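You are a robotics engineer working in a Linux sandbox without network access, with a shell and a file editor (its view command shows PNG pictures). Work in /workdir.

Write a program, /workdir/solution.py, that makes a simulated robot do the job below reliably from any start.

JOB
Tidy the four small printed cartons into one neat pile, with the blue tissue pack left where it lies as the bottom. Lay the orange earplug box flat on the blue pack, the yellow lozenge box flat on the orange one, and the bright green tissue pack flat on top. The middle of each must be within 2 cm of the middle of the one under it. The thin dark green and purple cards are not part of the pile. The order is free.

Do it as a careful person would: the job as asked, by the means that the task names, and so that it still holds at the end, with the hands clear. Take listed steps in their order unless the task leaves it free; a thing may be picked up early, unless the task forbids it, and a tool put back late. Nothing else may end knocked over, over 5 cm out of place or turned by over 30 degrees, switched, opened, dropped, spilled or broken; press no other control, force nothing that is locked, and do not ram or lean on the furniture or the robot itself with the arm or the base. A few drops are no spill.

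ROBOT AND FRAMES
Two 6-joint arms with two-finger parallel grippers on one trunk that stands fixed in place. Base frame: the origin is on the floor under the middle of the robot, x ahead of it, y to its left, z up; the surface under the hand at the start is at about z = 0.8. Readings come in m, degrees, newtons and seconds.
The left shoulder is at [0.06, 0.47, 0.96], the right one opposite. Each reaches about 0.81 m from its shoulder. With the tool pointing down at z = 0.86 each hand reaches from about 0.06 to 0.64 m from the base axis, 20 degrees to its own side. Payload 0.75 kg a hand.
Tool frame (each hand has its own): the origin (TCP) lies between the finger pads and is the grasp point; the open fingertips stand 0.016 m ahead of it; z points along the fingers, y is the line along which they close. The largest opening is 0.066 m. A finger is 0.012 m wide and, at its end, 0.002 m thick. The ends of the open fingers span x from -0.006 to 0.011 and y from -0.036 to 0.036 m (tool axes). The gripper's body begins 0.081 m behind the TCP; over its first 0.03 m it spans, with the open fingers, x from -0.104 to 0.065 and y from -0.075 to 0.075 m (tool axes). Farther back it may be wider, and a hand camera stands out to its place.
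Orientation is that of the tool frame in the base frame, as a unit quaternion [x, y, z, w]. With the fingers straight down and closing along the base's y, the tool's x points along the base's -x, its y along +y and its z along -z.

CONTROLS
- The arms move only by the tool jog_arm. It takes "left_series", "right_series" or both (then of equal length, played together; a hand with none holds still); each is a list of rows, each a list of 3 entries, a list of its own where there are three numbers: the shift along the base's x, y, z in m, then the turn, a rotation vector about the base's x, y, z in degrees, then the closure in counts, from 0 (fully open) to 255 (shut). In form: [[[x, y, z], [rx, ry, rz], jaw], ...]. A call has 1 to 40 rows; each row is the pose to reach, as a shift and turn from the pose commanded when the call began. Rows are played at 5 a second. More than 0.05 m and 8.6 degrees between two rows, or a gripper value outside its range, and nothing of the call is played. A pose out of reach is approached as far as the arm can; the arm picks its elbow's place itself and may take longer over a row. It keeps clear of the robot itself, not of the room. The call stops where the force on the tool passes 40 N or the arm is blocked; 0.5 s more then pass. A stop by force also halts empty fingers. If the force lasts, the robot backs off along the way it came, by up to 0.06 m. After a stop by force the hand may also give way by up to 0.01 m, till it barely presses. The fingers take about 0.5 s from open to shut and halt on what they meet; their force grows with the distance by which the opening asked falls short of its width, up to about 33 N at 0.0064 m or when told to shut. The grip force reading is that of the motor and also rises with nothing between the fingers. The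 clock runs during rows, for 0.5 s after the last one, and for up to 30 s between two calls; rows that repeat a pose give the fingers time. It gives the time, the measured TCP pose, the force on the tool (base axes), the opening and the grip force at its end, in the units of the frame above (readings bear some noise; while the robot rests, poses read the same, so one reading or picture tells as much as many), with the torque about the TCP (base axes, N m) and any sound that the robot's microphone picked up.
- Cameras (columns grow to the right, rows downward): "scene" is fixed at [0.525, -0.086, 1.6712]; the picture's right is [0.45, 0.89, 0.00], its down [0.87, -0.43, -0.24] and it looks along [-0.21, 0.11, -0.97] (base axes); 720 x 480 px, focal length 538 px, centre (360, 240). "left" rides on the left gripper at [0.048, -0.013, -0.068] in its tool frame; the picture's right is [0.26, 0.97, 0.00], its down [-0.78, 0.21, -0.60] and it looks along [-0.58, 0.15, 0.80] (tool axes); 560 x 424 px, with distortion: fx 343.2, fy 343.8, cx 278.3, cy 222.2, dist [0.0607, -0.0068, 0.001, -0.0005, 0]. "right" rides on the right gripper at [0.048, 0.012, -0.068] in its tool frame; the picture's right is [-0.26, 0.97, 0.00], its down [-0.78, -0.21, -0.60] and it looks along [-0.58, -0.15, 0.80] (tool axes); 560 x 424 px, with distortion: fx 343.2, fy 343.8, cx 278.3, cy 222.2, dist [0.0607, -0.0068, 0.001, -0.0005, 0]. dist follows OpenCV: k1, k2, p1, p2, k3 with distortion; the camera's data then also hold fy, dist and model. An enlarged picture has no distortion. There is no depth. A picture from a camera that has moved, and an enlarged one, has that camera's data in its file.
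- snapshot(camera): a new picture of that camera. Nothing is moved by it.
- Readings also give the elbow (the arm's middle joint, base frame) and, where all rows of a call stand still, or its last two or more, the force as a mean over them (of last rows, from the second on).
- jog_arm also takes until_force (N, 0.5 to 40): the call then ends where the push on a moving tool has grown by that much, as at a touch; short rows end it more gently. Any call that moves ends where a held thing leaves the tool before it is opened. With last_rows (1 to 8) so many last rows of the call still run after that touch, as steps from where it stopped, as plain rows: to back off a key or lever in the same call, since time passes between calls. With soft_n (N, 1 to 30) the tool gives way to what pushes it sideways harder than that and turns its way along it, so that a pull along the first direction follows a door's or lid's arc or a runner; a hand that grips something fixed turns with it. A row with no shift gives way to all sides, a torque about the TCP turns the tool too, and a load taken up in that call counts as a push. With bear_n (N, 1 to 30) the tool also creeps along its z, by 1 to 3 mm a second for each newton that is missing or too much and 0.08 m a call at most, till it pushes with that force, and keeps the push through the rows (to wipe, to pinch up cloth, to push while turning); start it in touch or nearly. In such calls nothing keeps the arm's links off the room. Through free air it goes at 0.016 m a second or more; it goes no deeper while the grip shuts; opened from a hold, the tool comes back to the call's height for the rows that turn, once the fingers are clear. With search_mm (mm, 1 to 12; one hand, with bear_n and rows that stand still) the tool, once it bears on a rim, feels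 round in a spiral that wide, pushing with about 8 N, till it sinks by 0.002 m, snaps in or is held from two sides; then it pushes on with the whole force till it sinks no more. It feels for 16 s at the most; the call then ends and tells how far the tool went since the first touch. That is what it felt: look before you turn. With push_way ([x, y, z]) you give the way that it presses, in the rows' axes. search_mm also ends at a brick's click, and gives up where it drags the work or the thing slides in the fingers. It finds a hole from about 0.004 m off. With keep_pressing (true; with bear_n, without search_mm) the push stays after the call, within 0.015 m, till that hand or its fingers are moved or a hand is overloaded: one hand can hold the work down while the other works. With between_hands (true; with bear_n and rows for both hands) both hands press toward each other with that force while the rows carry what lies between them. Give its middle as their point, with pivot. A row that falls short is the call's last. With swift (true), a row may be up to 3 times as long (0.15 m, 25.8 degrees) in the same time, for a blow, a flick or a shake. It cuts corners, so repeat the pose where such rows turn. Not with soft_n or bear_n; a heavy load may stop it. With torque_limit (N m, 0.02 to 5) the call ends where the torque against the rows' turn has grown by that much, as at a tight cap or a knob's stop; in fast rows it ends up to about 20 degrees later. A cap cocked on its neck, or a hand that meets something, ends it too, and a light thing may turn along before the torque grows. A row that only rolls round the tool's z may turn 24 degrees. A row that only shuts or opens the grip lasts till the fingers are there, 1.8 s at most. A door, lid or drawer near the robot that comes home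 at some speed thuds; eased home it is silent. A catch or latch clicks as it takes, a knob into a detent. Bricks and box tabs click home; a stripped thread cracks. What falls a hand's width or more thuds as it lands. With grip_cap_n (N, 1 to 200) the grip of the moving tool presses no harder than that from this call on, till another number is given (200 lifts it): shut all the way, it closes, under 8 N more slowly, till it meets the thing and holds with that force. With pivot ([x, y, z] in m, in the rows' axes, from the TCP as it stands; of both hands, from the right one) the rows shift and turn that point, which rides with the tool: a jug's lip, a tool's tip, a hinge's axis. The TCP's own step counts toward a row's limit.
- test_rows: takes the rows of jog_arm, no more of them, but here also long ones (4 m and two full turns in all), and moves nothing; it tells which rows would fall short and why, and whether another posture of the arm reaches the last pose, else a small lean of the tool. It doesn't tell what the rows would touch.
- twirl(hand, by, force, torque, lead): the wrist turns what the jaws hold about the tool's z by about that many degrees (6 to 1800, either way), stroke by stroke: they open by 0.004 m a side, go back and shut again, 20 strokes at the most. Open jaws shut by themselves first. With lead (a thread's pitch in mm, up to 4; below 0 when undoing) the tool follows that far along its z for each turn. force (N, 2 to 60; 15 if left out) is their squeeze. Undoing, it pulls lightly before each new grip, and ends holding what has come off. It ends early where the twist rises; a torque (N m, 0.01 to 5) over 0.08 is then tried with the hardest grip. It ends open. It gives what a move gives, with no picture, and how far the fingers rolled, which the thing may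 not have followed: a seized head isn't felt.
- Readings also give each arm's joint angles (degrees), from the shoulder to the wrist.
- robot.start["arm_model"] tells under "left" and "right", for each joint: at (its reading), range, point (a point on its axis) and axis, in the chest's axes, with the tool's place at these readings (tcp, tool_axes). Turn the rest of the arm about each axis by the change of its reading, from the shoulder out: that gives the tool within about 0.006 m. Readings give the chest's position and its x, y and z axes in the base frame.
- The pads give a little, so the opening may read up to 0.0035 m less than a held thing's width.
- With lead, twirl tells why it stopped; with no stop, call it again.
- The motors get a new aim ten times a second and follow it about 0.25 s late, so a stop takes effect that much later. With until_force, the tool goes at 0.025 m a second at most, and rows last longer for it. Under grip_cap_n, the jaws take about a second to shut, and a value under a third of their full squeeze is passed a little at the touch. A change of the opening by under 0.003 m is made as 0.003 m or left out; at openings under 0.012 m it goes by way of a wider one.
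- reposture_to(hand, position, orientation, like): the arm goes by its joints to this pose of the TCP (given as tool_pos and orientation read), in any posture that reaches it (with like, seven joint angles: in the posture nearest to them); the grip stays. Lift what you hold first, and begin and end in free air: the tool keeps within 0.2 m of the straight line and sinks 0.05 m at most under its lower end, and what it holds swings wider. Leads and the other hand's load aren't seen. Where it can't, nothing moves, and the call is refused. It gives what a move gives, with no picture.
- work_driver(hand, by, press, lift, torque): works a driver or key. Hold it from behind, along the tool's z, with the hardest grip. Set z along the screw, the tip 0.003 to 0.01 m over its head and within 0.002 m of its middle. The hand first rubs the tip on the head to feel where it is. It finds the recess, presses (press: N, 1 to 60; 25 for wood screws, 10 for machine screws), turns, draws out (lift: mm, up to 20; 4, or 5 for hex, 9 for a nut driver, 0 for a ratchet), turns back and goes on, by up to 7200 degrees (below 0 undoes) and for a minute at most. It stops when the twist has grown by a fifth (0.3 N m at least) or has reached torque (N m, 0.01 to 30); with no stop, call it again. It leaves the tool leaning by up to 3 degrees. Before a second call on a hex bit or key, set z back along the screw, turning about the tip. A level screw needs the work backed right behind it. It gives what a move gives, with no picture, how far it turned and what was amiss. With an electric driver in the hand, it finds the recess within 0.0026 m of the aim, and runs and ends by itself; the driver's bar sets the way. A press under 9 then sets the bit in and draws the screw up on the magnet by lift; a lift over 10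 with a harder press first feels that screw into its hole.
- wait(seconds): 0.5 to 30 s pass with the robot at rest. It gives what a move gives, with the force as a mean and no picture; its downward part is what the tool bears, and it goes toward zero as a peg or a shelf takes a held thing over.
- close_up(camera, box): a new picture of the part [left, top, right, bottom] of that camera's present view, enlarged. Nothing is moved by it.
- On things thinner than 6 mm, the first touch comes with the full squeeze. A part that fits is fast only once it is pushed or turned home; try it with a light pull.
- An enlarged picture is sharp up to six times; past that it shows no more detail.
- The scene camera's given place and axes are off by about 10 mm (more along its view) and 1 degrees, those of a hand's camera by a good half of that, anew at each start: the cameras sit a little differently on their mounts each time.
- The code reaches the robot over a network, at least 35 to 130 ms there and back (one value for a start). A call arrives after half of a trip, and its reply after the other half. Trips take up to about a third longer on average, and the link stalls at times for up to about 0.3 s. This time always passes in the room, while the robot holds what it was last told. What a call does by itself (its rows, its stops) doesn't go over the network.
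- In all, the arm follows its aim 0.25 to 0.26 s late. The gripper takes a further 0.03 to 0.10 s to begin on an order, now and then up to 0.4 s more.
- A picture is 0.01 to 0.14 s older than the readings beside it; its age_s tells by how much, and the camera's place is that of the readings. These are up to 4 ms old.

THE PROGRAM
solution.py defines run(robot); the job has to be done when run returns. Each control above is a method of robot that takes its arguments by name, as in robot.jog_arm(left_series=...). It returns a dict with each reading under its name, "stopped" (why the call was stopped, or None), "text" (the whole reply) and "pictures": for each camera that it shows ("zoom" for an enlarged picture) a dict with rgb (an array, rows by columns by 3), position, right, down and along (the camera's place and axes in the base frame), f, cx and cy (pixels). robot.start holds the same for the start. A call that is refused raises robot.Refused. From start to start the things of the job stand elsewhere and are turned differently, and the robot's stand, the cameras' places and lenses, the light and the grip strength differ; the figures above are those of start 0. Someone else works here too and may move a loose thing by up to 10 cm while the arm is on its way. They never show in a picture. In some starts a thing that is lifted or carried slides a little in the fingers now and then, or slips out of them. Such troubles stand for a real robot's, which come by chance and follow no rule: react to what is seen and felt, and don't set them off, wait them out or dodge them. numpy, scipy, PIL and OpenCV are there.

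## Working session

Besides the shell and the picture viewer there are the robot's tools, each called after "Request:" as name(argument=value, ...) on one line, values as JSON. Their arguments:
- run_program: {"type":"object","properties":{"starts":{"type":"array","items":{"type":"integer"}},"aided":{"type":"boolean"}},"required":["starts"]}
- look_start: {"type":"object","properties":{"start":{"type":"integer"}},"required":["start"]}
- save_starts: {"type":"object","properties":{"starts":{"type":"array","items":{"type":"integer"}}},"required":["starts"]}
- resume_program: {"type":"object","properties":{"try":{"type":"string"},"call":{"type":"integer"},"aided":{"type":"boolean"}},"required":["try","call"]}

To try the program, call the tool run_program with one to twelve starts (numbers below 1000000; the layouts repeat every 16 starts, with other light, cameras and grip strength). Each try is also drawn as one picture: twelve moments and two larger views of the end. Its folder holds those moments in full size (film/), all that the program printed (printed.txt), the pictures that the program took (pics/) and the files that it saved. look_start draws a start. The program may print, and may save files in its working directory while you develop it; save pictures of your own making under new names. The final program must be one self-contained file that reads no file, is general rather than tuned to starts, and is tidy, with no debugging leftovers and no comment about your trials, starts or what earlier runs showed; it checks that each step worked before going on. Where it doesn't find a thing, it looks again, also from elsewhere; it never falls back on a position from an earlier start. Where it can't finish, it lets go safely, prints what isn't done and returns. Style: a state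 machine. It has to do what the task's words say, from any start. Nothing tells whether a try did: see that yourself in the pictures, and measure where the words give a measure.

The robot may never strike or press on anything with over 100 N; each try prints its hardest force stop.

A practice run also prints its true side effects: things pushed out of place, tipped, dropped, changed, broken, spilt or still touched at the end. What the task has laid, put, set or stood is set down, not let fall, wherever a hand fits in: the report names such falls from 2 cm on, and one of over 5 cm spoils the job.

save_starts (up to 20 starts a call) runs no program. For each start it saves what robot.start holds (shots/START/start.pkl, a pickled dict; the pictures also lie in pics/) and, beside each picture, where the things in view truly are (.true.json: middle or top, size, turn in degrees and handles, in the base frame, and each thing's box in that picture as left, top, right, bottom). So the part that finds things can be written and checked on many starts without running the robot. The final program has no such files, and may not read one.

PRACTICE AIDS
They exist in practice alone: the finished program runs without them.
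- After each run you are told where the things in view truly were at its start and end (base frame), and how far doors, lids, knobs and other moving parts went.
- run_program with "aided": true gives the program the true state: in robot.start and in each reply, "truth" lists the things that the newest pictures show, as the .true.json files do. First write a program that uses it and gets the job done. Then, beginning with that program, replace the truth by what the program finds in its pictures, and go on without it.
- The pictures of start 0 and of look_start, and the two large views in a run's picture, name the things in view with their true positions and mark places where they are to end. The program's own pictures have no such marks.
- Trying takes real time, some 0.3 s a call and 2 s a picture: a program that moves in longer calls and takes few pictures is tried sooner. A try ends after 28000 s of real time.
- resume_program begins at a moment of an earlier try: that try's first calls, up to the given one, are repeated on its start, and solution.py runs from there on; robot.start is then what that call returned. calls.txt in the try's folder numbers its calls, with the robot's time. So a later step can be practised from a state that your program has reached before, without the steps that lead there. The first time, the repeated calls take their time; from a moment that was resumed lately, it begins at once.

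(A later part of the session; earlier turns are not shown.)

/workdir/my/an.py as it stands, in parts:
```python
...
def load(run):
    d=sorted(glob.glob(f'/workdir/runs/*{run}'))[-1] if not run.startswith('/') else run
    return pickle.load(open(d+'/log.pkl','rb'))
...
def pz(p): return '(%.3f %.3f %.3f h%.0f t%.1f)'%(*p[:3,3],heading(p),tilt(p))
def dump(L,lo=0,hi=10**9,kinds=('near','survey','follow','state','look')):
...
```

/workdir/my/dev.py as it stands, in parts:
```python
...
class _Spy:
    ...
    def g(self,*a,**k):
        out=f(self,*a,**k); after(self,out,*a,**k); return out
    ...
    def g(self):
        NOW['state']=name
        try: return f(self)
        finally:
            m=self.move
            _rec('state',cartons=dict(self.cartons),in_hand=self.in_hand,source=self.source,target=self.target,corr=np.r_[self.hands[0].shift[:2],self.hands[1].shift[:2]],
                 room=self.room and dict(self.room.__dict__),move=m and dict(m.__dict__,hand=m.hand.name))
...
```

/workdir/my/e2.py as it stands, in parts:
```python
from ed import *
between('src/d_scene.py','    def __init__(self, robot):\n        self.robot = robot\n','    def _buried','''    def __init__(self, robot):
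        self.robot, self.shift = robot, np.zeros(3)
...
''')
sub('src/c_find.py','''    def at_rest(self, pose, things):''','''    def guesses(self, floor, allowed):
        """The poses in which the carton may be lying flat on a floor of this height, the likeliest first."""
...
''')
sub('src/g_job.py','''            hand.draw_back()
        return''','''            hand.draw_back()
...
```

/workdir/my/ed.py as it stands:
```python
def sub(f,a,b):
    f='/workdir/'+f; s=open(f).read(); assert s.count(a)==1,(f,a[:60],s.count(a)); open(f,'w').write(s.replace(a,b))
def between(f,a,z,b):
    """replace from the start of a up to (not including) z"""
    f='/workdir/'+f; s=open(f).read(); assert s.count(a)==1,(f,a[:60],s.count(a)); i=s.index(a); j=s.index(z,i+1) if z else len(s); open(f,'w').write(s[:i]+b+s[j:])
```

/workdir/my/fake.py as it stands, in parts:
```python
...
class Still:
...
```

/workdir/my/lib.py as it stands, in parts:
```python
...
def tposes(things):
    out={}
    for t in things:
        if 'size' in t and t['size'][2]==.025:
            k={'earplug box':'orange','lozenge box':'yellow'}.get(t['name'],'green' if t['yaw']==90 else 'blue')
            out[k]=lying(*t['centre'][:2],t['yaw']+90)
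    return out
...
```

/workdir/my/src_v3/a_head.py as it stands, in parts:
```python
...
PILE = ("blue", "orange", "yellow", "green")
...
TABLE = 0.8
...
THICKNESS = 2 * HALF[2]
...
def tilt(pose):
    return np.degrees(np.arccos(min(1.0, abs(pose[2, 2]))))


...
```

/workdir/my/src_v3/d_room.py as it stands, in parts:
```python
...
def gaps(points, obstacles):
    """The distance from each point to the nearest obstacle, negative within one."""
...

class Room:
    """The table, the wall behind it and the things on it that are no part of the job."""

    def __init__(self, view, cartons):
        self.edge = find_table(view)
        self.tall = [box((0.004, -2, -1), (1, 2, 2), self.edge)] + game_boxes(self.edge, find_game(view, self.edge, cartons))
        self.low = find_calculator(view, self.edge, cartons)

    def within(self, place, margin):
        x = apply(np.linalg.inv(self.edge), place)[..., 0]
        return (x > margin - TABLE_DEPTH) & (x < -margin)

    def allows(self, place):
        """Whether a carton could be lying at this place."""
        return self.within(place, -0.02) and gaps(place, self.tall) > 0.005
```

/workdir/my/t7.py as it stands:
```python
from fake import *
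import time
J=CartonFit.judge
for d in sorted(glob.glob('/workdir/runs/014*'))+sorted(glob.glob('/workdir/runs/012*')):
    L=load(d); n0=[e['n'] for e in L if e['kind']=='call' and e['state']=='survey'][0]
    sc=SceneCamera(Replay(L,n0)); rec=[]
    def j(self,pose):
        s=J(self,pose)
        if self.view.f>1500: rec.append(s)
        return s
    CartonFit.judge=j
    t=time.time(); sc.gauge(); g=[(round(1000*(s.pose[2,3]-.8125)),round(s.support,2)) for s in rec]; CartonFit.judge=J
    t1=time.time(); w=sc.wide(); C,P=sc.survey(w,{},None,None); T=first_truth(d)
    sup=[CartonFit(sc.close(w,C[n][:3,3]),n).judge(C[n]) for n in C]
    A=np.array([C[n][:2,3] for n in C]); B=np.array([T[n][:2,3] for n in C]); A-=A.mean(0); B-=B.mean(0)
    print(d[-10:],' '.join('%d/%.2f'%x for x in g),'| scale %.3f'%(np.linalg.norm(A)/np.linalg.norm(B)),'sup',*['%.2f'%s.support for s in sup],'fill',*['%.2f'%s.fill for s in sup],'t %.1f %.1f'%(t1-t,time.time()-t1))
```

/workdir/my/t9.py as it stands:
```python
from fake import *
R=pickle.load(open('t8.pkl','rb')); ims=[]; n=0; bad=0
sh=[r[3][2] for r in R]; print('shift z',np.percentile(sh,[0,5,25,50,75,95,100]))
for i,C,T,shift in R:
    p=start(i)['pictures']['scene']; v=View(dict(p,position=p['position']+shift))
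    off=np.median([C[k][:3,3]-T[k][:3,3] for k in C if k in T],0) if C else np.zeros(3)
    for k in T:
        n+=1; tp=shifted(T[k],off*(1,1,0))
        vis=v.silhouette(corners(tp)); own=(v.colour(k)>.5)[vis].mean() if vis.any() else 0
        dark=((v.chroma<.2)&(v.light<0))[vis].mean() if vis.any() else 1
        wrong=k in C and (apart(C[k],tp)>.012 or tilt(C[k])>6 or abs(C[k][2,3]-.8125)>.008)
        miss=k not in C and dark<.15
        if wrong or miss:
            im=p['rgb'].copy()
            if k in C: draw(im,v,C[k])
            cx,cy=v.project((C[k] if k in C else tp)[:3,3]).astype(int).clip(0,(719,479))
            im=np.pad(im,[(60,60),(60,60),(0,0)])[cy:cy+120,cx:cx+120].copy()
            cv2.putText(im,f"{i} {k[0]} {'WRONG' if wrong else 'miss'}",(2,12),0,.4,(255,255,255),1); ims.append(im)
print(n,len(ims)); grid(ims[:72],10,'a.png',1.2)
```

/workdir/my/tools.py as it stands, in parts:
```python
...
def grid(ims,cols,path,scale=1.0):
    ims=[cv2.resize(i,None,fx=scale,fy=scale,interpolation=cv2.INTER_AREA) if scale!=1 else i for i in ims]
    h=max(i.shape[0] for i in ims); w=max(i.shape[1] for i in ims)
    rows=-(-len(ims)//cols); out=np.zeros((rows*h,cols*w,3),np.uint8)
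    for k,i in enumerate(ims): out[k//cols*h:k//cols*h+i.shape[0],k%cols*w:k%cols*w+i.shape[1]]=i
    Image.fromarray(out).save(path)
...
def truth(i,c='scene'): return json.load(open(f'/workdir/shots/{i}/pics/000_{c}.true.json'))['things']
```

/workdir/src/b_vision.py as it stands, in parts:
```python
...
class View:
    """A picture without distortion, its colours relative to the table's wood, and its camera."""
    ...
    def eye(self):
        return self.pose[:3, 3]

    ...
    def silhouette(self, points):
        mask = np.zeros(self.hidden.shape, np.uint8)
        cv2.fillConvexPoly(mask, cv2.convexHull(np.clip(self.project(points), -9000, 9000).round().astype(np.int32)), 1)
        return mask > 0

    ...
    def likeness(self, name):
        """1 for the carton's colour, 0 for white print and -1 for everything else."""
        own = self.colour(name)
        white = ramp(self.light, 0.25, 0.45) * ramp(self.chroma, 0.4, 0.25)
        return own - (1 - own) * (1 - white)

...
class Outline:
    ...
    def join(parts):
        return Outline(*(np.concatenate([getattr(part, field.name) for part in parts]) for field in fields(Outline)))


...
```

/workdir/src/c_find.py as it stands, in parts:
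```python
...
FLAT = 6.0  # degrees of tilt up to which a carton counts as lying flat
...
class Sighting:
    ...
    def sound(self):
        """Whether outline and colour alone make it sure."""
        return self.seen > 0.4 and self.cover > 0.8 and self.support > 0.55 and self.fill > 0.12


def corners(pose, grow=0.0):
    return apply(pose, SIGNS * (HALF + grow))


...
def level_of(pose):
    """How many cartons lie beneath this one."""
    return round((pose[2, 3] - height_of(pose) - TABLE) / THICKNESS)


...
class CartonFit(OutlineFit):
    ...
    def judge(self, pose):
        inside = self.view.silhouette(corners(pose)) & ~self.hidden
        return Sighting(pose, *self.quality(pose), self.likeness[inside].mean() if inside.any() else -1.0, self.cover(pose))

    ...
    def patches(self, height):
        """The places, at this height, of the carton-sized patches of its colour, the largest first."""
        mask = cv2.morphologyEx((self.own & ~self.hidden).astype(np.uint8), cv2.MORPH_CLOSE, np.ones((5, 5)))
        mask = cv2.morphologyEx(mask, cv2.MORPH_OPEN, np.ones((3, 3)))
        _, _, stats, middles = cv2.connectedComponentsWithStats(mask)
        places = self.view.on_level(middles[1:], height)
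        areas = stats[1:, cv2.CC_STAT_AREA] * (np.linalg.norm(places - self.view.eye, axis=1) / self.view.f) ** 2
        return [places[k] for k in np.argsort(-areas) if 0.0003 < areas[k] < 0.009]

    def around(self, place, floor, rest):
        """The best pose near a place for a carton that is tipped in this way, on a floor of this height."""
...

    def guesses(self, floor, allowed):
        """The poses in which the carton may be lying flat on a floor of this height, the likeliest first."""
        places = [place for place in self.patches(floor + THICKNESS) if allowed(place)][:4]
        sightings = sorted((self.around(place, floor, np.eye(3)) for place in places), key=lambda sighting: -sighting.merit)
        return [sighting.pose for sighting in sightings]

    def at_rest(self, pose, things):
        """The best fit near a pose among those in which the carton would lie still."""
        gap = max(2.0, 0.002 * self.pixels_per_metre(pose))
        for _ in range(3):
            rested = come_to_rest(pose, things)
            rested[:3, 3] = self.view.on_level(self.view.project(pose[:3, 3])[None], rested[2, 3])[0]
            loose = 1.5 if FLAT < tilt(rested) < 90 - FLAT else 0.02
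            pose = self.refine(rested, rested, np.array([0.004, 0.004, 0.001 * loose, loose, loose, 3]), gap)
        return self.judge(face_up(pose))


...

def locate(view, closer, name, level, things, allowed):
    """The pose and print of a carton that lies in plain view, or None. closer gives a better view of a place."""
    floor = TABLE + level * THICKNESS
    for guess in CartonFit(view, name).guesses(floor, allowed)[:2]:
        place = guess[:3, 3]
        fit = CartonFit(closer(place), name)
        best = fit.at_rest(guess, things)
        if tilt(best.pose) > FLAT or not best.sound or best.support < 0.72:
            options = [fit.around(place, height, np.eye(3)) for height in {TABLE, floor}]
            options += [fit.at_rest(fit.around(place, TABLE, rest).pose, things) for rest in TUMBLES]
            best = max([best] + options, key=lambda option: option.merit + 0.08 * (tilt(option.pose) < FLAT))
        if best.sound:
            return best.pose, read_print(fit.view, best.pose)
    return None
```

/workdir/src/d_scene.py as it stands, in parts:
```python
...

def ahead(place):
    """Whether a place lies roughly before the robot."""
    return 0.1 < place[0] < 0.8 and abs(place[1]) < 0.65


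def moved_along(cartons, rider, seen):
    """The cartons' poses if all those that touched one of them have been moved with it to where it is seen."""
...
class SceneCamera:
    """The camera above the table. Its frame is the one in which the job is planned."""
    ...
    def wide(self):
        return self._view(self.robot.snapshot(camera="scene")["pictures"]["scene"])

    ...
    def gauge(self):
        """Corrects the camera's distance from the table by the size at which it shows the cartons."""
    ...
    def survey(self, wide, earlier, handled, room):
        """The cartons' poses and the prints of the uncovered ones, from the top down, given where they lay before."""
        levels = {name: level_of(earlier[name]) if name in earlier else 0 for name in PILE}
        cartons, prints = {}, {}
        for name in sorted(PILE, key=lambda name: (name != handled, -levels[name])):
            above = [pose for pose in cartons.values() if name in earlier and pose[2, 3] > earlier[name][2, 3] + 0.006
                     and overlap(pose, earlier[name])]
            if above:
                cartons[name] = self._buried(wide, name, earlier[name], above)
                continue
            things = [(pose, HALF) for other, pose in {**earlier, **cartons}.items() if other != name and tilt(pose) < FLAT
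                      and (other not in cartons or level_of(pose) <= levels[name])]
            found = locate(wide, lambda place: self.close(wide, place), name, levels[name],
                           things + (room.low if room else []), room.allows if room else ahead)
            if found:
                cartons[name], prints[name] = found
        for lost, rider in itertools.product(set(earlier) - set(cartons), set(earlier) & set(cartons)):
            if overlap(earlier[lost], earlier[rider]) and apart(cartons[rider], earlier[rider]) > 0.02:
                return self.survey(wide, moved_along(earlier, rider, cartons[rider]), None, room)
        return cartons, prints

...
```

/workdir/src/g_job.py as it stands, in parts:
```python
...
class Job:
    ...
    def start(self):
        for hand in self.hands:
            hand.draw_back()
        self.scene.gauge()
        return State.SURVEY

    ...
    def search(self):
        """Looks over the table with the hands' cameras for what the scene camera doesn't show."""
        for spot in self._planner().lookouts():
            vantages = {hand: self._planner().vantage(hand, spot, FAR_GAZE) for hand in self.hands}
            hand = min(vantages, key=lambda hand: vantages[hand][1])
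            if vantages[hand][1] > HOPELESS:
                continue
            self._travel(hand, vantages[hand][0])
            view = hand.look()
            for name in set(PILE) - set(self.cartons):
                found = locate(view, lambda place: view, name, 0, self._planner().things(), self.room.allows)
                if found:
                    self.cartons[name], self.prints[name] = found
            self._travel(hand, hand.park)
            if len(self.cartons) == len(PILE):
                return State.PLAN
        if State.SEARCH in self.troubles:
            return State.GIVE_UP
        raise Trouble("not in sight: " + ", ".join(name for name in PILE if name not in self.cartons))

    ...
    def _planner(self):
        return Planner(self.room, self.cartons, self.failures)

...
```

View /workdir/my/a.png

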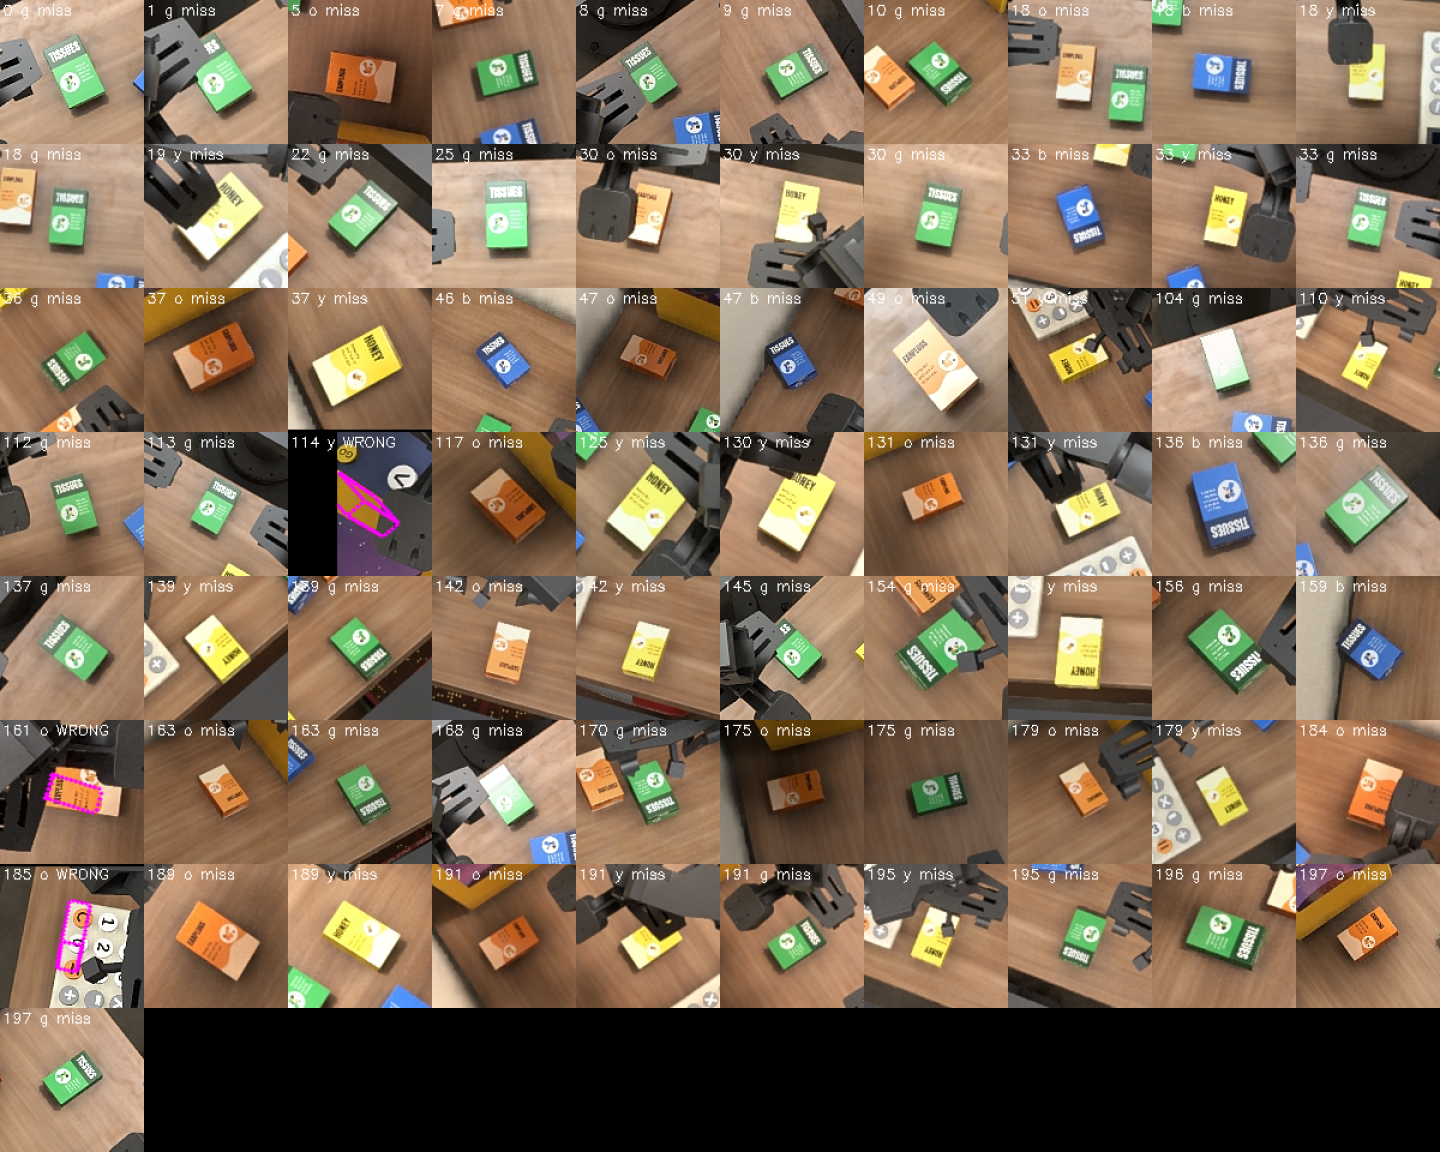

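```bash
cd /workdir/my && cat > e3.py <<'EOF'
from ed import *
sub('src/c_find.py','''        return self.seen > 0.4 and self.cover > 0.8 and self.support > 0.55 and self.fill > 0.12''',
'''        return self.seen > 0.4 and self.cover > 0.8 and self.support > 0.55 and self.fill > (0.12 if tilt(self.pose) < FLAT else 0.4)''')
EOF
python e3.py; cat > t8.py <<'EOF'
from fake import *
import os
from multiprocessing import Pool
S=sorted(int(x) for x in os.listdir('/workdir/shots'))
def one(i):
    cv2.setNumThreads(1)
    sc=SceneCamera(Still(start(i)['pictures']['scene'])); sc.close=lambda wide,place:wide; sc.gauge(); w=sc.wide()
    T=tposes(truth(i%16)) ; T.update(tposes(truth(i))); C={}; Q={}
    for name in PILE:
        fit=CartonFit(w,name); g=fit.guesses(TABLE,ahead)
        if g:
            s=fit.at_rest(g[0],[]); Q[name]=s
            if s.sound: C[name]=s.pose
    return i,C,T,sc.shift,{k:dict(s.__dict__) for k,s in Q.items()}
if __name__=='__main__':
    with Pool(2) as p: R=p.map(one,S)
    pickle.dump(R,open('t8.pkl','wb'))
EOF
OMP_NUM_THREADS=1 OPENBLAS_NUM_THREADS=1 python t8.py; sed -i 's/for i,C,T,shift in R/for i,C,T,shift,Q in R/; s/(255,255,255),1); ims.append(im)/(255,255,255),1); q=Q.get(k); q and cv2.putText(im,"%.0f %.0f %.0f %.0f"%tuple(100*q[x] for x in ("seen","support","fill","cover")),(2,115),0,.4,(255,255,255),1); ims.append(im)/' t9.py; python t9.py
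```

```text
shift z [-0.0313 -0.0131 -0.0005  0.0064  0.0121  0.0226  0.0348]
624 4
```

View /workdir/my/a.png

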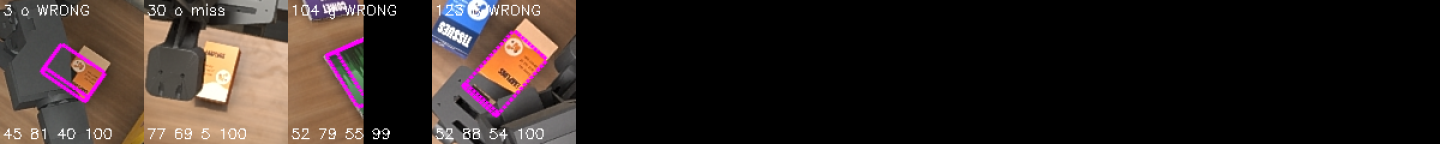

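```bash
cd /workdir/my && cat > t10.py <<'EOF'
from fake import *
R=pickle.load(open('t8.pkl','rb'))
for k in PILE:
    qs=[(i,Q[k]) for i,C,T,s,Q in R if k in C and Q[k]['seen']>.9]
    for f in ('support','fill','cover'): print(k,f,' '.join('%d:%.2f'%(i,q[f]) for i,q in sorted(qs,key=lambda x:x[1][f])[:8]))
ims=[]
for i in (104,168):
    p=start(i)['pictures']['scene']; v=View(p); ims+=[p['rgb'],np.dstack([(v.likeness('green')*127+128).astype(np.uint8)]*3)]
    fit=CartonFit(v,'green')
    for g in fit.guesses(TABLE,ahead): s=fit.judge(g); print(i,pz(g),'merit %.2f'%s.merit,{k:round(x,2) for k,x in s.__dict__.items() if k!='pose'})
grid(ims,2,'a.png')
EOF
python t10.py
```

```text
blue support 191:0.88 21:0.89 143:0.90 175:0.90 22:0.91 165:0.91 31:0.91 47:0.92
blue fill 197:0.33 175:0.34 191:0.36 21:0.37 143:0.39 149:0.39 127:0.39 22:0.42
blue cover 0:1.00 1:1.00 4:1.00 5:1.00 6:1.00 8:1.00 9:1.00 11:1.00
orange support 49:0.66 162:0.77 18:0.78 193:0.78 126:0.81 11:0.81 46:0.81 52:0.82
orange fill 49:0.26 146:0.27 187:0.35 130:0.35 14:0.38 165:0.38 162:0.38 189:0.40
orange cover 194:0.99 130:1.00 101:1.00 197:1.00 114:1.00 149:1.00 136:1.00 0:1.00
yellow support 19:0.69 30:0.73 130:0.75 191:0.77 178:0.79 162:0.80 194:0.80 110:0.81
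yellow fill 191:0.22 19:0.26 50:0.36 162:0.37 122:0.39 178:0.40 184:0.43 30:0.44
yellow cover 15:1.00 0:1.00 1:1.00 2:1.00 3:1.00 4:1.00 5:1.00 7:1.00
green support 1:0.68 19:0.71 145:0.73 136:0.74 110:0.75 25:0.78 168:0.79 169:0.79
green fill 161:0.13 19:0.23 168:0.25 193:0.28 1:0.31 22:0.33 110:0.34 136:0.35
green cover 150:1.00 0:1.00 1:1.00 2:1.00 3:1.00 4:1.00 5:1.00 7:1.00
104 (0.579 0.527 0.812 h5 t0.0) merit 1.84 {'seen': np.float64(0.52), 'support': np.float64(0.79), 'ridges': np.float64(0.51), 'printed': np.float64(0.2), 'fill': np.float64(0.56), 'cover': np.float64(0.99)}
104 (0.327 -0.097 0.812 h-0 t0.0) merit 1.78 {'seen': np.float64(0.84), 'support': np.float64(0.73), 'ridges': np.float64(0.55), 'printed': np.float64(0.2), 'fill': np.float64(0.1), 'cover': np.float64(1.0)}
168 (0.320 -0.124 0.812 h-1 t0.0) merit 1.91 {'seen': np.float64(0.98), 'support': np.float64(0.78), 'ridges': np.float64(0.65), 'printed': np.float64(0.2), 'fill': np.float64(0.24), 'cover': np.float64(1.0)}
168 (0.597 0.494 0.813 h7 t0.0) merit 1.70 {'seen': np.float64(1.0), 'support': np.float64(0.65), 'ridges': np.float64(0.4), 'printed': np.float64(0.2), 'fill': np.float64(0.66), 'cover': np.float64(0.82)}
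```

View /workdir/my/a.png

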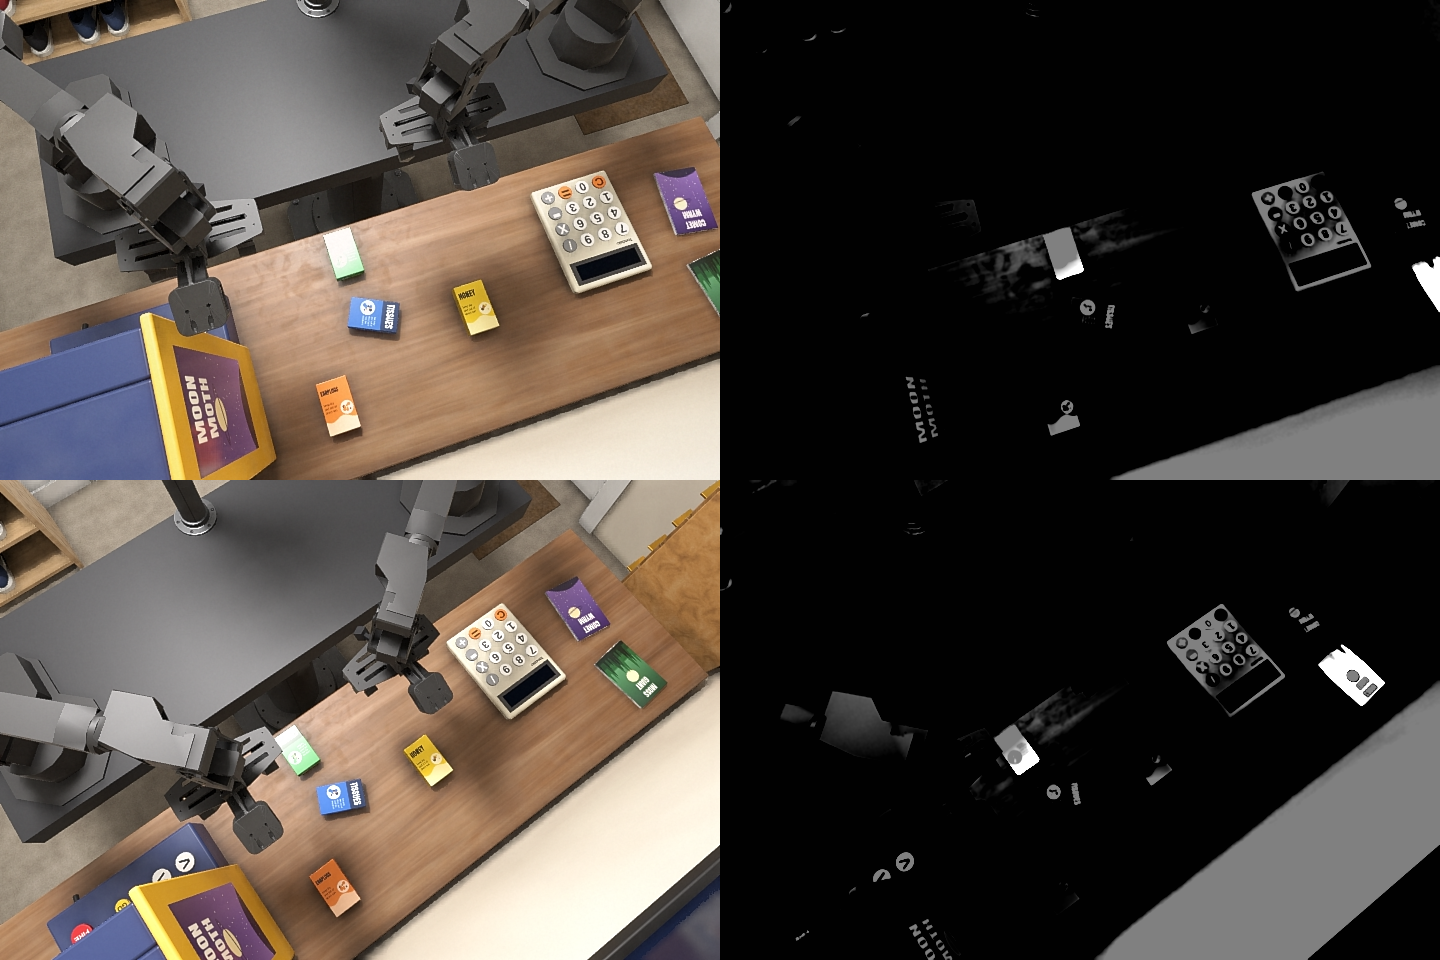

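```bash
cd /workdir/my && cat > t11.py <<'EOF'
from fake import *
from multiprocessing import Pool
R=pickle.load(open('t8.pkl','rb'))
def one(r):
    cv2.setNumThreads(1)
    i,C,T,shift,Q=r; p=start(i)['pictures']['scene']; v=View(dict(p,position=p['position']+shift)); out=[]
    for k in PILE:
        fit=CartonFit(v,k)
        for pl in [pl for pl in fit.patches(.825) if .1<pl[0]<.8 and abs(pl[1])<.75][:5]:
            if k in T and np.linalg.norm(pl[:2]-T[k][:2,3])<.09: continue
            s=fit.around(pl,TABLE,np.eye(3)); own=fit.own&v.silhouette(corners(s.pose))
            out.append((k,i,pl,s.seen,s.support,s.fill,s.cover))
    return out
if __name__=='__main__':
    with Pool(2) as p: O=sum(p.map(one,R),[])
    pickle.dump(O,open('t11.pkl','wb'))
    for k in PILE:
        o=[x for x in O if x[0]==k]; print(k,len(o))
        if k=='green': print(' y',np.sort([x[2][1] for x in o if x[2][1]>.2])[:12])
        for x in sorted([x for x in o if x[3]>.4 and x[6]>.78 and x[5]>-.15],key=lambda x:-x[4])[:9]: print('  ',x[1],x[2][:2].round(2),np.round(x[3:],2))
EOF
OMP_NUM_THREADS=1 OPENBLAS_NUM_THREADS=1 python t11.py
```

```text
blue 208
   127 [ 0.36 -0.36] [ 0.43  0.92 -0.02  0.95]
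   31 [ 0.37 -0.39] [0.43 0.91 0.35 0.93]
   159 [ 0.27 -0.45] [0.41 0.88 0.59 0.9 ]
   171 [0.45 0.4 ] [ 0.45  0.86 -0.11  1.  ]
   28 [ 0.31 -0.4 ] [0.48 0.83 0.5  1.  ]
   107 [ 0.18 -0.19] [ 0.45  0.82 -0.14  0.79]
   7 [ 0.58 -0.63] [0.5  0.81 0.68 0.92]
   9 [ 0.56 -0.71] [0.62 0.8  0.79 0.93]
   154 [ 0.31 -0.35] [0.41 0.78 0.87 1.  ]
orange 226
   161 [0.34 0.32] [ 0.48  0.72 -0.07  1.  ]
   139 [0.3  0.39] [ 0.64  0.71 -0.12  1.  ]
   42 [0.31 0.37] [ 0.7   0.66 -0.08  1.  ]
   38 [0.29 0.39] [0.73 0.65 0.05 1.  ]
   51 [0.28 0.35] [0.98 0.64 0.09 0.99]
   45 [0.31 0.25] [ 0.41  0.63 -0.14  1.  ]
   45 [0.3  0.32] [ 0.59  0.62 -0.04  0.96]
   185 [0.29 0.39] [ 0.82  0.62 -0.    0.95]
   137 [0.3 0.3] [ 0.55  0.61 -0.07  1.  ]
yellow 194
   179 [ 0.58 -0.69] [0.41 0.91 0.53 1.  ]
   122 [ 0.44 -0.71] [0.45 0.86 0.24 1.  ]
   139 [ 0.45 -0.61] [0.61 0.82 0.46 1.  ]
   109 [ 0.42 -0.75] [ 0.52  0.82 -0.01  1.  ]
   170 [ 0.61 -0.52] [0.79 0.82 0.38 0.97]
   163 [ 0.43 -0.73] [ 0.41  0.82 -0.14  1.  ]
   129 [ 0.48 -0.69] [0.46 0.81 0.13 0.94]
   117 [ 0.53 -0.62] [ 0.41  0.8  -0.15  0.82]
   180 [ 0.43 -0.63] [0.41 0.79 0.3  1.  ]
green 69
 y [0.4315 0.4549 0.4553 0.4721 0.4738 0.4777 0.4784 0.4798 0.4809 0.4841 0.4866 0.4875]
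   140 [0.53 0.5 ] [0.41 0.84 0.66 1.  ]
   105 [0.52 0.57] [0.46 0.83 0.68 0.95]
   176 [0.52 0.51] [0.41 0.81 0.54 0.97]
   172 [0.57 0.48] [0.57 0.81 0.51 0.95]
   21 [0.57 0.53] [0.79 0.8  0.67 0.89]
   104 [0.58 0.5 ] [0.52 0.79 0.57 0.99]
   181 [0.58 0.53] [0.41 0.79 0.72 0.94]
   48 [0.52 0.54] [0.43 0.79 0.8  0.99]
   165 [0.57 0.57] [1.   0.78 0.71 0.86]
```

```bash
cd /workdir/my && cat > e4.py <<'EOF'
from ed import *
sub('src/c_find.py','''        return self.seen > 0.4 and self.cover > 0.8 and self.support > 0.55 and self.fill > (0.12 if tilt(self.pose) < FLAT else 0.4)''',
'''        least_fill = -0.1 if tilt(self.pose) < FLAT else 0.4  # glare may whiten a level top
        return self.seen > 0.55 and self.cover > 0.8 and self.support > 0.55 and self.fill > least_fill''')
sub('src/c_find.py','0.0003 < areas[k] < 0.009','0.0006 < areas[k] < 0.009')
between('src/c_find.py','    def guesses(self','    def at_rest','''    def guesses(self, floor, allowed, hints=()):
        """The poses in which the carton may be lying flat on a floor of this height, the likeliest first."""
        places = [place for place in self.patches(floor + THICKNESS) if allowed(place)][:4]
        places += [hint for hint in hints if all(np.linalg.norm(hint - place) > 0.025 for place in places)]
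        sightings = sorted((self.around(place, floor, np.eye(3)) for place in places), key=lambda sighting: -sighting.merit)
        return [sighting.pose for sighting in sightings if sighting.fill > -0.7]

''')
between('src/c_find.py','def locate(','        place = guess[:3, 3]','''def locate(view, closer, name, old, things, allowed):
    """The pose and print of a carton in plain view, or None. closer gives a better view of a place; old is its last pose."""
    floor, hints = (TABLE, []) if old is None else (TABLE + level_of(old) * THICKNESS, [old[:3, 3]])
    for guess in CartonFit(view, name).guesses(floor, allowed, hints)[:2]:
''')
sub('src/d_scene.py','name, levels[name],\n','name, earlier.get(name),\n')
sub('src/g_job.py','view, name, 0, self._planner()','view, name, None, self._planner()')
sub('src/d_scene.py','''def ahead(place):
    """Whether a place lies roughly before the robot."""
    return 0.1 < place[0] < 0.8 and abs(place[1]) < 0.65


''','')
sub('src/d_room.py','''class Room:''','''def ahead(place):
    """Whether a place lies before the robot, between its arms."""
    return 0.1 < place[0] < 0.8 and abs(place[1]) < 0.4


class Room:''')
sub('src/d_room.py','return self.within(place, -0.02) and','return ahead(place) and self.within(place, -0.02) and')
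EOF
python e4.py; sed -i 's/if .1<pl\[0\]<.8 and abs(pl\[1\])<.75/if ahead(pl)/; s/x\[3\]>.4 and x\[6\]>.78/x[3]>.5 and x[6]>.78/' t11.py; OMP_NUM_THREADS=1 OPENBLAS_NUM_THREADS=1 python t11.py
```

```text
blue 124
   150 [ 0.32 -0.36] [0.57 0.72 0.85 0.98]
   160 [ 0.39 -0.39] [0.54 0.7  0.56 0.99]
   127 [0.43 0.34] [ 0.59  0.69 -0.12  1.  ]
   157 [0.42 0.3 ] [ 0.8   0.68 -0.05  1.  ]
   194 [ 0.31 -0.39] [0.7  0.68 0.25 0.95]
   137 [0.45 0.35] [ 0.52  0.67 -0.15  0.99]
   165 [0.48 0.39] [ 1.    0.67 -0.14  0.83]
   103 [ 0.31 -0.39] [0.79 0.66 0.66 0.9 ]
   14 [ 0.34 -0.36] [0.59 0.65 0.82 0.89]
orange 58
   13 [0.28 0.34] [ 0.84  0.61 -0.    0.95]
   129 [0.32 0.38] [ 0.8   0.61 -0.01  0.95]
   15 [0.3 0.4] [1.   0.6  0.11 1.  ]
   159 [0.27 0.32] [ 0.68  0.59 -0.02  1.  ]
   20 [0.28 0.38] [ 0.96  0.58 -0.04  1.  ]
   151 [0.28 0.39] [1.   0.57 0.05 0.94]
   39 [0.28 0.39] [0.93 0.57 0.04 0.99]
   40 [0.34 0.37] [0.93 0.56 0.11 0.96]
   50 [0.28 0.38] [ 0.88  0.56 -0.    0.92]
yellow 62
   108 [ 0.66 -0.35] [ 0.54  0.76 -0.09  0.85]
   1 [ 0.43 -0.35] [0.54 0.75 0.18 0.97]
   34 [ 0.53 -0.35] [0.79 0.71 0.32 0.84]
   188 [ 0.55 -0.38] [0.68 0.69 0.17 0.86]
   156 [ 0.56 -0.36] [0.54 0.66 0.03 0.83]
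   2 [ 0.55 -0.38] [ 0.75  0.66 -0.07  0.98]
   182 [ 0.57 -0.38] [0.59 0.65 0.08 0.97]
   132 [ 0.56 -0.3 ] [ 0.61  0.6  -0.1   0.89]
   107 [ 0.42 -0.31] [0.77 0.57 0.11 0.92]
green 1
 y []
```

```bash
cd /workdir/my && cat > e5.py <<'EOF'
from ed import *
sub('src/d_room.py','and gaps(place, self.tall) > 0.005','and gaps(place, self.tall + self.low) > 0.005')
sub('src/c_find.py','''        places = [place for place in self.patches(floor + THICKNESS) if allowed(place)][:4]
        places += [hint for hint in hints if all(np.linalg.norm(hint - place) > 0.025 for place in places)]
''','''        places = list(filter(allowed, self.patches(floor + THICKNESS)))[:4]
        places += [hint for hint in filter(allowed, hints) if all(np.linalg.norm(hint - place) > 0.025 for place in places)]
''')
EOF
python e5.py; OMP_NUM_THREADS=1 python t7.py | head -4; cd ..; my/build.sh dev
```

```text
014_start1 -21/0.82 -3/0.85 0/0.91 -15/0.77 | scale 1.018 sup 0.84 0.85 0.84 0.78 fill 0.69 0.61 0.66 0.57 t 0.9 1.4
14_start11 -3/0.85 2/0.93 -2/0.94 -5/0.89 | scale 1.019 sup 0.85 0.90 0.94 0.90 fill 0.74 0.80 0.65 0.53 t 0.8 1.3
14_start12 -7/1.00 -8/0.91 -7/0.95 -7/0.84 | scale 1.009 sup 1.00 0.91 0.94 0.84 fill 0.74 0.88 0.80 0.65 t 0.7 1.2
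14_start15 2/0.97 1/0.95 5/0.94 -4/0.91 | scale 1.012 sup 0.97 0.95 0.94 0.91 fill 0.76 0.84 0.75 0.76 t 1.1 1.5
1533 solution.py
```

Request:
run_program(starts=[28,49,104,168,25,18,175,47,191,136,19,197], aided=true)

```text
start 28: the program ran to its end; ended at 298 s after 243 calls; force stops 0; side effects: none; picture: runs/020_start28/film.png
truly, at the start (base frame, m): earplug box middle [0.565, -0.073, 0.812], turned 90.0 degrees; tissue pack middle [0.563, 0.03, 0.812], turned 154.0 degrees; lozenge box middle [0.579, 0.157, 0.812], turned 90.0 degrees; tissue pack middle [0.422, -0.113, 0.812], turned 90.0 degrees; arcade game left button middle [0.335, -0.37, 0.882], slid to -0.0 (shut 0.0, open 0.003); calculator minus key middle [0.323, 0.279, 0.824], slid to -0.0 (shut 0.0, open 0.002); calculator times key middle [0.355, 0.279, 0.824], slid to -0.0 (shut 0.0, open 0.002); calculator plus key middle [0.291, 0.279, 0.824], slid to -0.0 (shut 0.0, open 0.002); calculator divide key middle [0.387, 0.279, 0.824], slid to -0.0 (shut 0.0, open 0.002); calculator three key middle [0.323, 0.313, 0.824], slid to -0.0 (shut 0.0, open 0.002); calculator six key middle [0.355, 0.313, 0.824], slid to -0.0 (shut 0.0, open 0.002); calculator equals key middle [0.291, 0.313, 0.824], slid to -0.0 (shut 0.0, open 0.002); calculator nine key middle [0.387, 0.313, 0.824], slid to -0.0 (shut 0.0, open 0.002); calculator middle [0.37, 0.33, 0.811], turned -90.0 degrees; calculator two key middle [0.323, 0.347, 0.824], slid to -0.0 (shut 0.0, open 0.002); calculator five key middle [0.355, 0.347, 0.824], slid to -0.0 (shut 0.0, open 0.002)
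truly, at the end (base frame, m): earplug box middle [0.562, 0.032, 0.837], turned 155.0 degrees; tissue pack middle [0.563, 0.03, 0.812], turned 154.0 degrees; lozenge box middle [0.564, 0.032, 0.862], turned 155.0 degrees; tissue pack middle [0.566, 0.031, 0.887], turned 155.0 degrees; calculator minus key middle [0.323, 0.279, 0.824], slid to -0.0 (shut 0.0, open 0.002); arcade game left button middle [0.335, -0.37, 0.882], slid to -0.0 (shut 0.0, open 0.003); calculator times key middle [0.355, 0.279, 0.824], slid to -0.0 (shut 0.0, open 0.002); arcade game right button middle [0.335, -0.415, 0.882], slid to -0.0 (shut 0.0, open 0.003); calculator middle [0.37, 0.33, 0.811], turned -90.0 degrees
truly, parts that move: arcade game left button slides from 0 (shut) to 3 (open) mm: -0 at the start, -0 to -0 on the way, -0 at the end; calculator minus key slides from 0 (shut) to 2 (open) mm: -0 at the start, -0 to -0 on the way, -0 at the end; calculator times key slides from 0 (shut) to 2 (open) mm: -0 at the start, -0 to -0 on the way, -0 at the end; calculator plus key slides from 0 (shut) to 2 (open) mm: -0 at the start, -0 to -0 on the way, -0 at the end; calculator divide key slides from 0 (shut) to 2 (open) mm: -0 at the start, -0 to -0 on the way, -0 at the end; calculator three key slides from 0 (shut) to 2 (open) mm: -0 at the start, -0 to -0 on the way, -0 at the end; calculator six key slides from 0 (shut) to 2 (open) mm: -0 at the start, -0 to -0 on the way, -0 at the end; calculator equals key slides from 0 (shut) to 2 (open) mm: -0 at the start, -0 to -0 on the way, -0 at the end
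CARRY: the right arm was stopped: stopped in row 5 (right hand): the held thing left the tool; the commanded pose is now the measured one
The pile is complete; its cartons lie 2, 3, 3 mm off each other's middles.

start 49: the program ran to its end; ended at 277 s after 205 calls; force stops 0; side effects: none; picture: runs/020_start49/film.png
truly, at the start (base frame, m): earplug box middle [0.406, -0.158, 0.812], turned 90.0 degrees; tissue pack middle [0.57, 0.061, 0.812], turned -58.0 degrees; lozenge box middle [0.436, 0.087, 0.812], turned 90.0 degrees; tissue pack middle [0.319, -0.005, 0.812], turned 90.0 degrees; calculator minus key middle [0.373, 0.279, 0.824], slid to -0.0 (shut 0.0, open 0.002); calculator plus key middle [0.341, 0.279, 0.824], slid to -0.0 (shut 0.0, open 0.002); calculator times key middle [0.405, 0.279, 0.824], slid to -0.0 (shut 0.0, open 0.002); calculator divide key middle [0.437, 0.279, 0.824], slid to -0.0 (shut 0.0, open 0.002); calculator three key middle [0.373, 0.313, 0.824], slid to -0.0 (shut 0.0, open 0.002); calculator equals key middle [0.341, 0.313, 0.824], slid to -0.0 (shut 0.0, open 0.002); calculator six key middle [0.405, 0.313, 0.824], slid to -0.0 (shut 0.0, open 0.002); calculator nine key middle [0.437, 0.313, 0.824], slid to -0.0 (shut 0.0, open 0.002); calculator two key middle [0.373, 0.347, 0.824], slid to -0.0 (shut 0.0, open 0.002); calculator zero key middle [0.341, 0.347, 0.824], slid to -0.0 (shut 0.0, open 0.002); calculator five key middle [0.405, 0.347, 0.824], slid to -0.0 (shut 0.0, open 0.002); calculator middle [0.42, 0.33, 0.811], turned -90.0 degrees
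truly, at the end (base frame, m): earplug box middle [0.574, 0.061, 0.837], turned 121.0 degrees; tissue pack middle [0.571, 0.061, 0.812], turned -59.0 degrees; lozenge box middle [0.575, 0.067, 0.862], turned 112.0 degrees; tissue pack middle [0.574, 0.069, 0.887], turned 111.0 degrees; calculator plus key middle [0.341, 0.279, 0.824], slid to -0.0 (shut 0.0, open 0.002); calculator equals key middle [0.341, 0.313, 0.824], slid to -0.0 (shut 0.0, open 0.002); calculator zero key middle [0.341, 0.347, 0.824], slid to -0.0 (shut 0.0, open 0.002); calculator clear key middle [0.341, 0.381, 0.824], slid to -0.0 (shut 0.0, open 0.002); calculator minus key middle [0.373, 0.279, 0.824], slid to -0.0 (shut 0.0, open 0.002); calculator three key middle [0.373, 0.313, 0.824], slid to -0.0 (shut 0.0, open 0.002); calculator two key middle [0.373, 0.347, 0.824], slid to -0.0 (shut 0.0, open 0.002); calculator one key middle [0.373, 0.381, 0.824], slid to -0.0 (shut 0.0, open 0.002); calculator times key middle [0.405, 0.279, 0.824], slid to -0.0 (shut 0.0, open 0.002); calculator six key middle [0.405, 0.313, 0.824], slid to -0.0 (shut 0.0, open 0.002); calculator five key middle [0.405, 0.347, 0.824], slid to -0.0 (shut 0.0, open 0.002); calculator four key middle [0.405, 0.381, 0.824], slid to -0.0 (shut 0.0, open 0.002)
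truly, parts that move: calculator minus key slides from 0 (shut) to 2 (open) mm: -0 at the start, -0 to -0 on the way, -0 at the end; calculator plus key slides from 0 (shut) to 2 (open) mm: -0 at the start, -0 to -0 on the way, -0 at the end; calculator times key slides from 0 (shut) to 2 (open) mm: -0 at the start, -0 to -0 on the way, -0 at the end; calculator divide key slides from 0 (shut) to 2 (open) mm: -0 at the start, -0 to -0 on the way, -0 at the end; calculator three key slides from 0 (shut) to 2 (open) mm: -0 at the start, -0 to -0 on the way, -0 at the end; calculator equals key slides from 0 (shut) to 2 (open) mm: -0 at the start, -0 to -0 on the way, -0 at the end; calculator six key slides from 0 (shut) to 2 (open) mm: -0 at the start, -0 to -0 on the way, -0 at the end; calculator nine key slides from 0 (shut) to 2 (open) mm: -0 at the start, -0 to -0 on the way, -0 at the end
APPROACH: the orange carton is seen 56 mm from where it lay
The pile is complete; its cartons lie 3, 4, 6 mm off each other's middles.

start 104: the program ran to its end; ended at 1179 s after 927 calls; force stops 0; side effects: none; picture: runs/020_start104/film.png
truly, at the start (base frame, m): earplug box middle [0.57, -0.197, 0.812], turned 90.0 degrees; tissue pack middle [0.446, -0.094, 0.812], turned -25.0 degrees; lozenge box middle [0.488, 0.079, 0.812], turned 90.0 degrees; tissue pack middle [0.324, -0.111, 0.812], turned 90.0 degrees; arcade game left button middle [0.385, -0.37, 0.882], slid to -0.0 (shut 0.0, open 0.003); arcade game right button middle [0.385, -0.415, 0.882], slid to -0.0 (shut 0.0, open 0.003); arcade game middle [0.475, -0.47, 1.013], turned -90.0 degrees; arcade game start button middle [0.385, -0.49, 0.882], slid to -0.0 (shut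 0.0, open 0.003); calculator plus key middle [0.341, 0.279, 0.824], slid to -0.0 (shut 0.0, open 0.002); calculator minus key middle [0.373, 0.279, 0.824], slid to -0.0 (shut 0.0, open 0.002); calculator times key middle [0.405, 0.279, 0.824], slid to -0.0 (shut 0.0, open 0.002); arcade game fire button middle [0.385, -0.565, 0.882], slid to -0.0 (shut 0.0, open 0.003); calculator equals key middle [0.341, 0.313, 0.824], slid to -0.0 (shut 0.0, open 0.002); calculator divide key middle [0.437, 0.279, 0.824], slid to -0.0 (shut 0.0, open 0.002); calculator three key middle [0.373, 0.313, 0.824], slid to -0.0 (shut 0.0, open 0.002); calculator six key middle [0.405, 0.313, 0.824], slid to -0.0 (shut 0.0, open 0.002)
truly, at the end (base frame, m): earplug box middle [0.611, -0.273, 0.812], turned 90.0 degrees; tissue pack middle [0.446, -0.094, 0.812], turned -25.0 degrees; lozenge box middle [0.491, 0.104, 0.812], turned 90.0 degrees; tissue pack middle [0.324, -0.111, 0.812], turned 90.0 degrees; calculator plus key middle [0.341, 0.279, 0.824], slid to -0.0 (shut 0.0, open 0.002); calculator equals key middle [0.341, 0.313, 0.824], slid to -0.0 (shut 0.0, open 0.002); calculator zero key middle [0.341, 0.347, 0.824], slid to -0.0 (shut 0.0, open 0.002); calculator clear key middle [0.341, 0.381, 0.824], slid to -0.0 (shut 0.0, open 0.002); calculator minus key middle [0.373, 0.279, 0.824], slid to -0.0 (shut 0.0, open 0.002); arcade game left button middle [0.384, -0.371, 0.882], slid to -0.0 (shut 0.0, open 0.003); calculator three key middle [0.373, 0.313, 0.824], slid to -0.0 (shut 0.0, open 0.002); calculator two key middle [0.373, 0.347, 0.824], slid to -0.0 (shut 0.0, open 0.002); calculator one key middle [0.373, 0.381, 0.824], slid to -0.0 (shut 0.0, open 0.002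); calculator times key middle [0.405, 0.279, 0.824], slid to -0.0 (shut 0.0, open 0.002); calculator six key middle [0.405, 0.313, 0.824], slid to -0.0 (shut 0.0, open 0.002); calculator five key middle [0.405, 0.347, 0.824], slid to -0.0 (shut 0.0, open 0.002)
truly, parts that move: arcade game left button slides from 0 (shut) to 3 (open) mm: -0 at the start, -0 to -0 on the way, -0 at the end; arcade game right button slides from 0 (shut) to 3 (open) mm: -0 at the start, -0 to -0 on the way, -0 at the end; arcade game start button slides from 0 (shut) to 3 (open) mm: -0 at the start, -0 to -0 on the way, -0 at the end; calculator plus key slides from 0 (shut) to 2 (open) mm: -0 at the start, -0 to -0 on the way, -0 at the end; calculator minus key slides from 0 (shut) to 2 (open) mm: -0 at the start, -0 to -0 on the way, -0 at the end; calculator times key slides from 0 (shut) to 2 (open) mm: -0 at the start, -0 to -0 on the way, -0 at the end; arcade game fire button slides from 0 (shut) to 3 (open) mm: -0 at the start, -0 to -0 on the way, -0 at the end; calculator equals key slides from 0 (shut) to 2 (open) mm: -0 at the start, -0 to -0 on the way, -0 at the end
CARRY: the right arm was stopped: stopped in row 4 (right hand): the held thing left the tool; the commanded pose is now the measured one
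APPROACH: the orange carton is seen 71 mm from where it lay
APPROACH: the fingers don't get down beside the orange carton
APPROACH: the fingers don't get down beside the orange carton
APPROACH: the fingers don't get down beside the orange carton
APPROACH: the fingers don't get down beside the orange carton
APPROACH: the fingers don't get down beside the orange carton
GRASP: the orange carton isn't between the fingers
GRASP: the orange carton isn't between the fingers
GRASP: the left arm was stopped: stopped in row 5 (left hand): the held thing left the tool; the commanded pose is now the measured one
CARRY: the left arm was stopped: stopped in row 1 (left hand): the held thing left the tool; the commanded pose is now the measured one
CARRY: the left arm was stopped: stopped in row 1 (left hand): the held thing left the tool; the commanded pose is now the measured one
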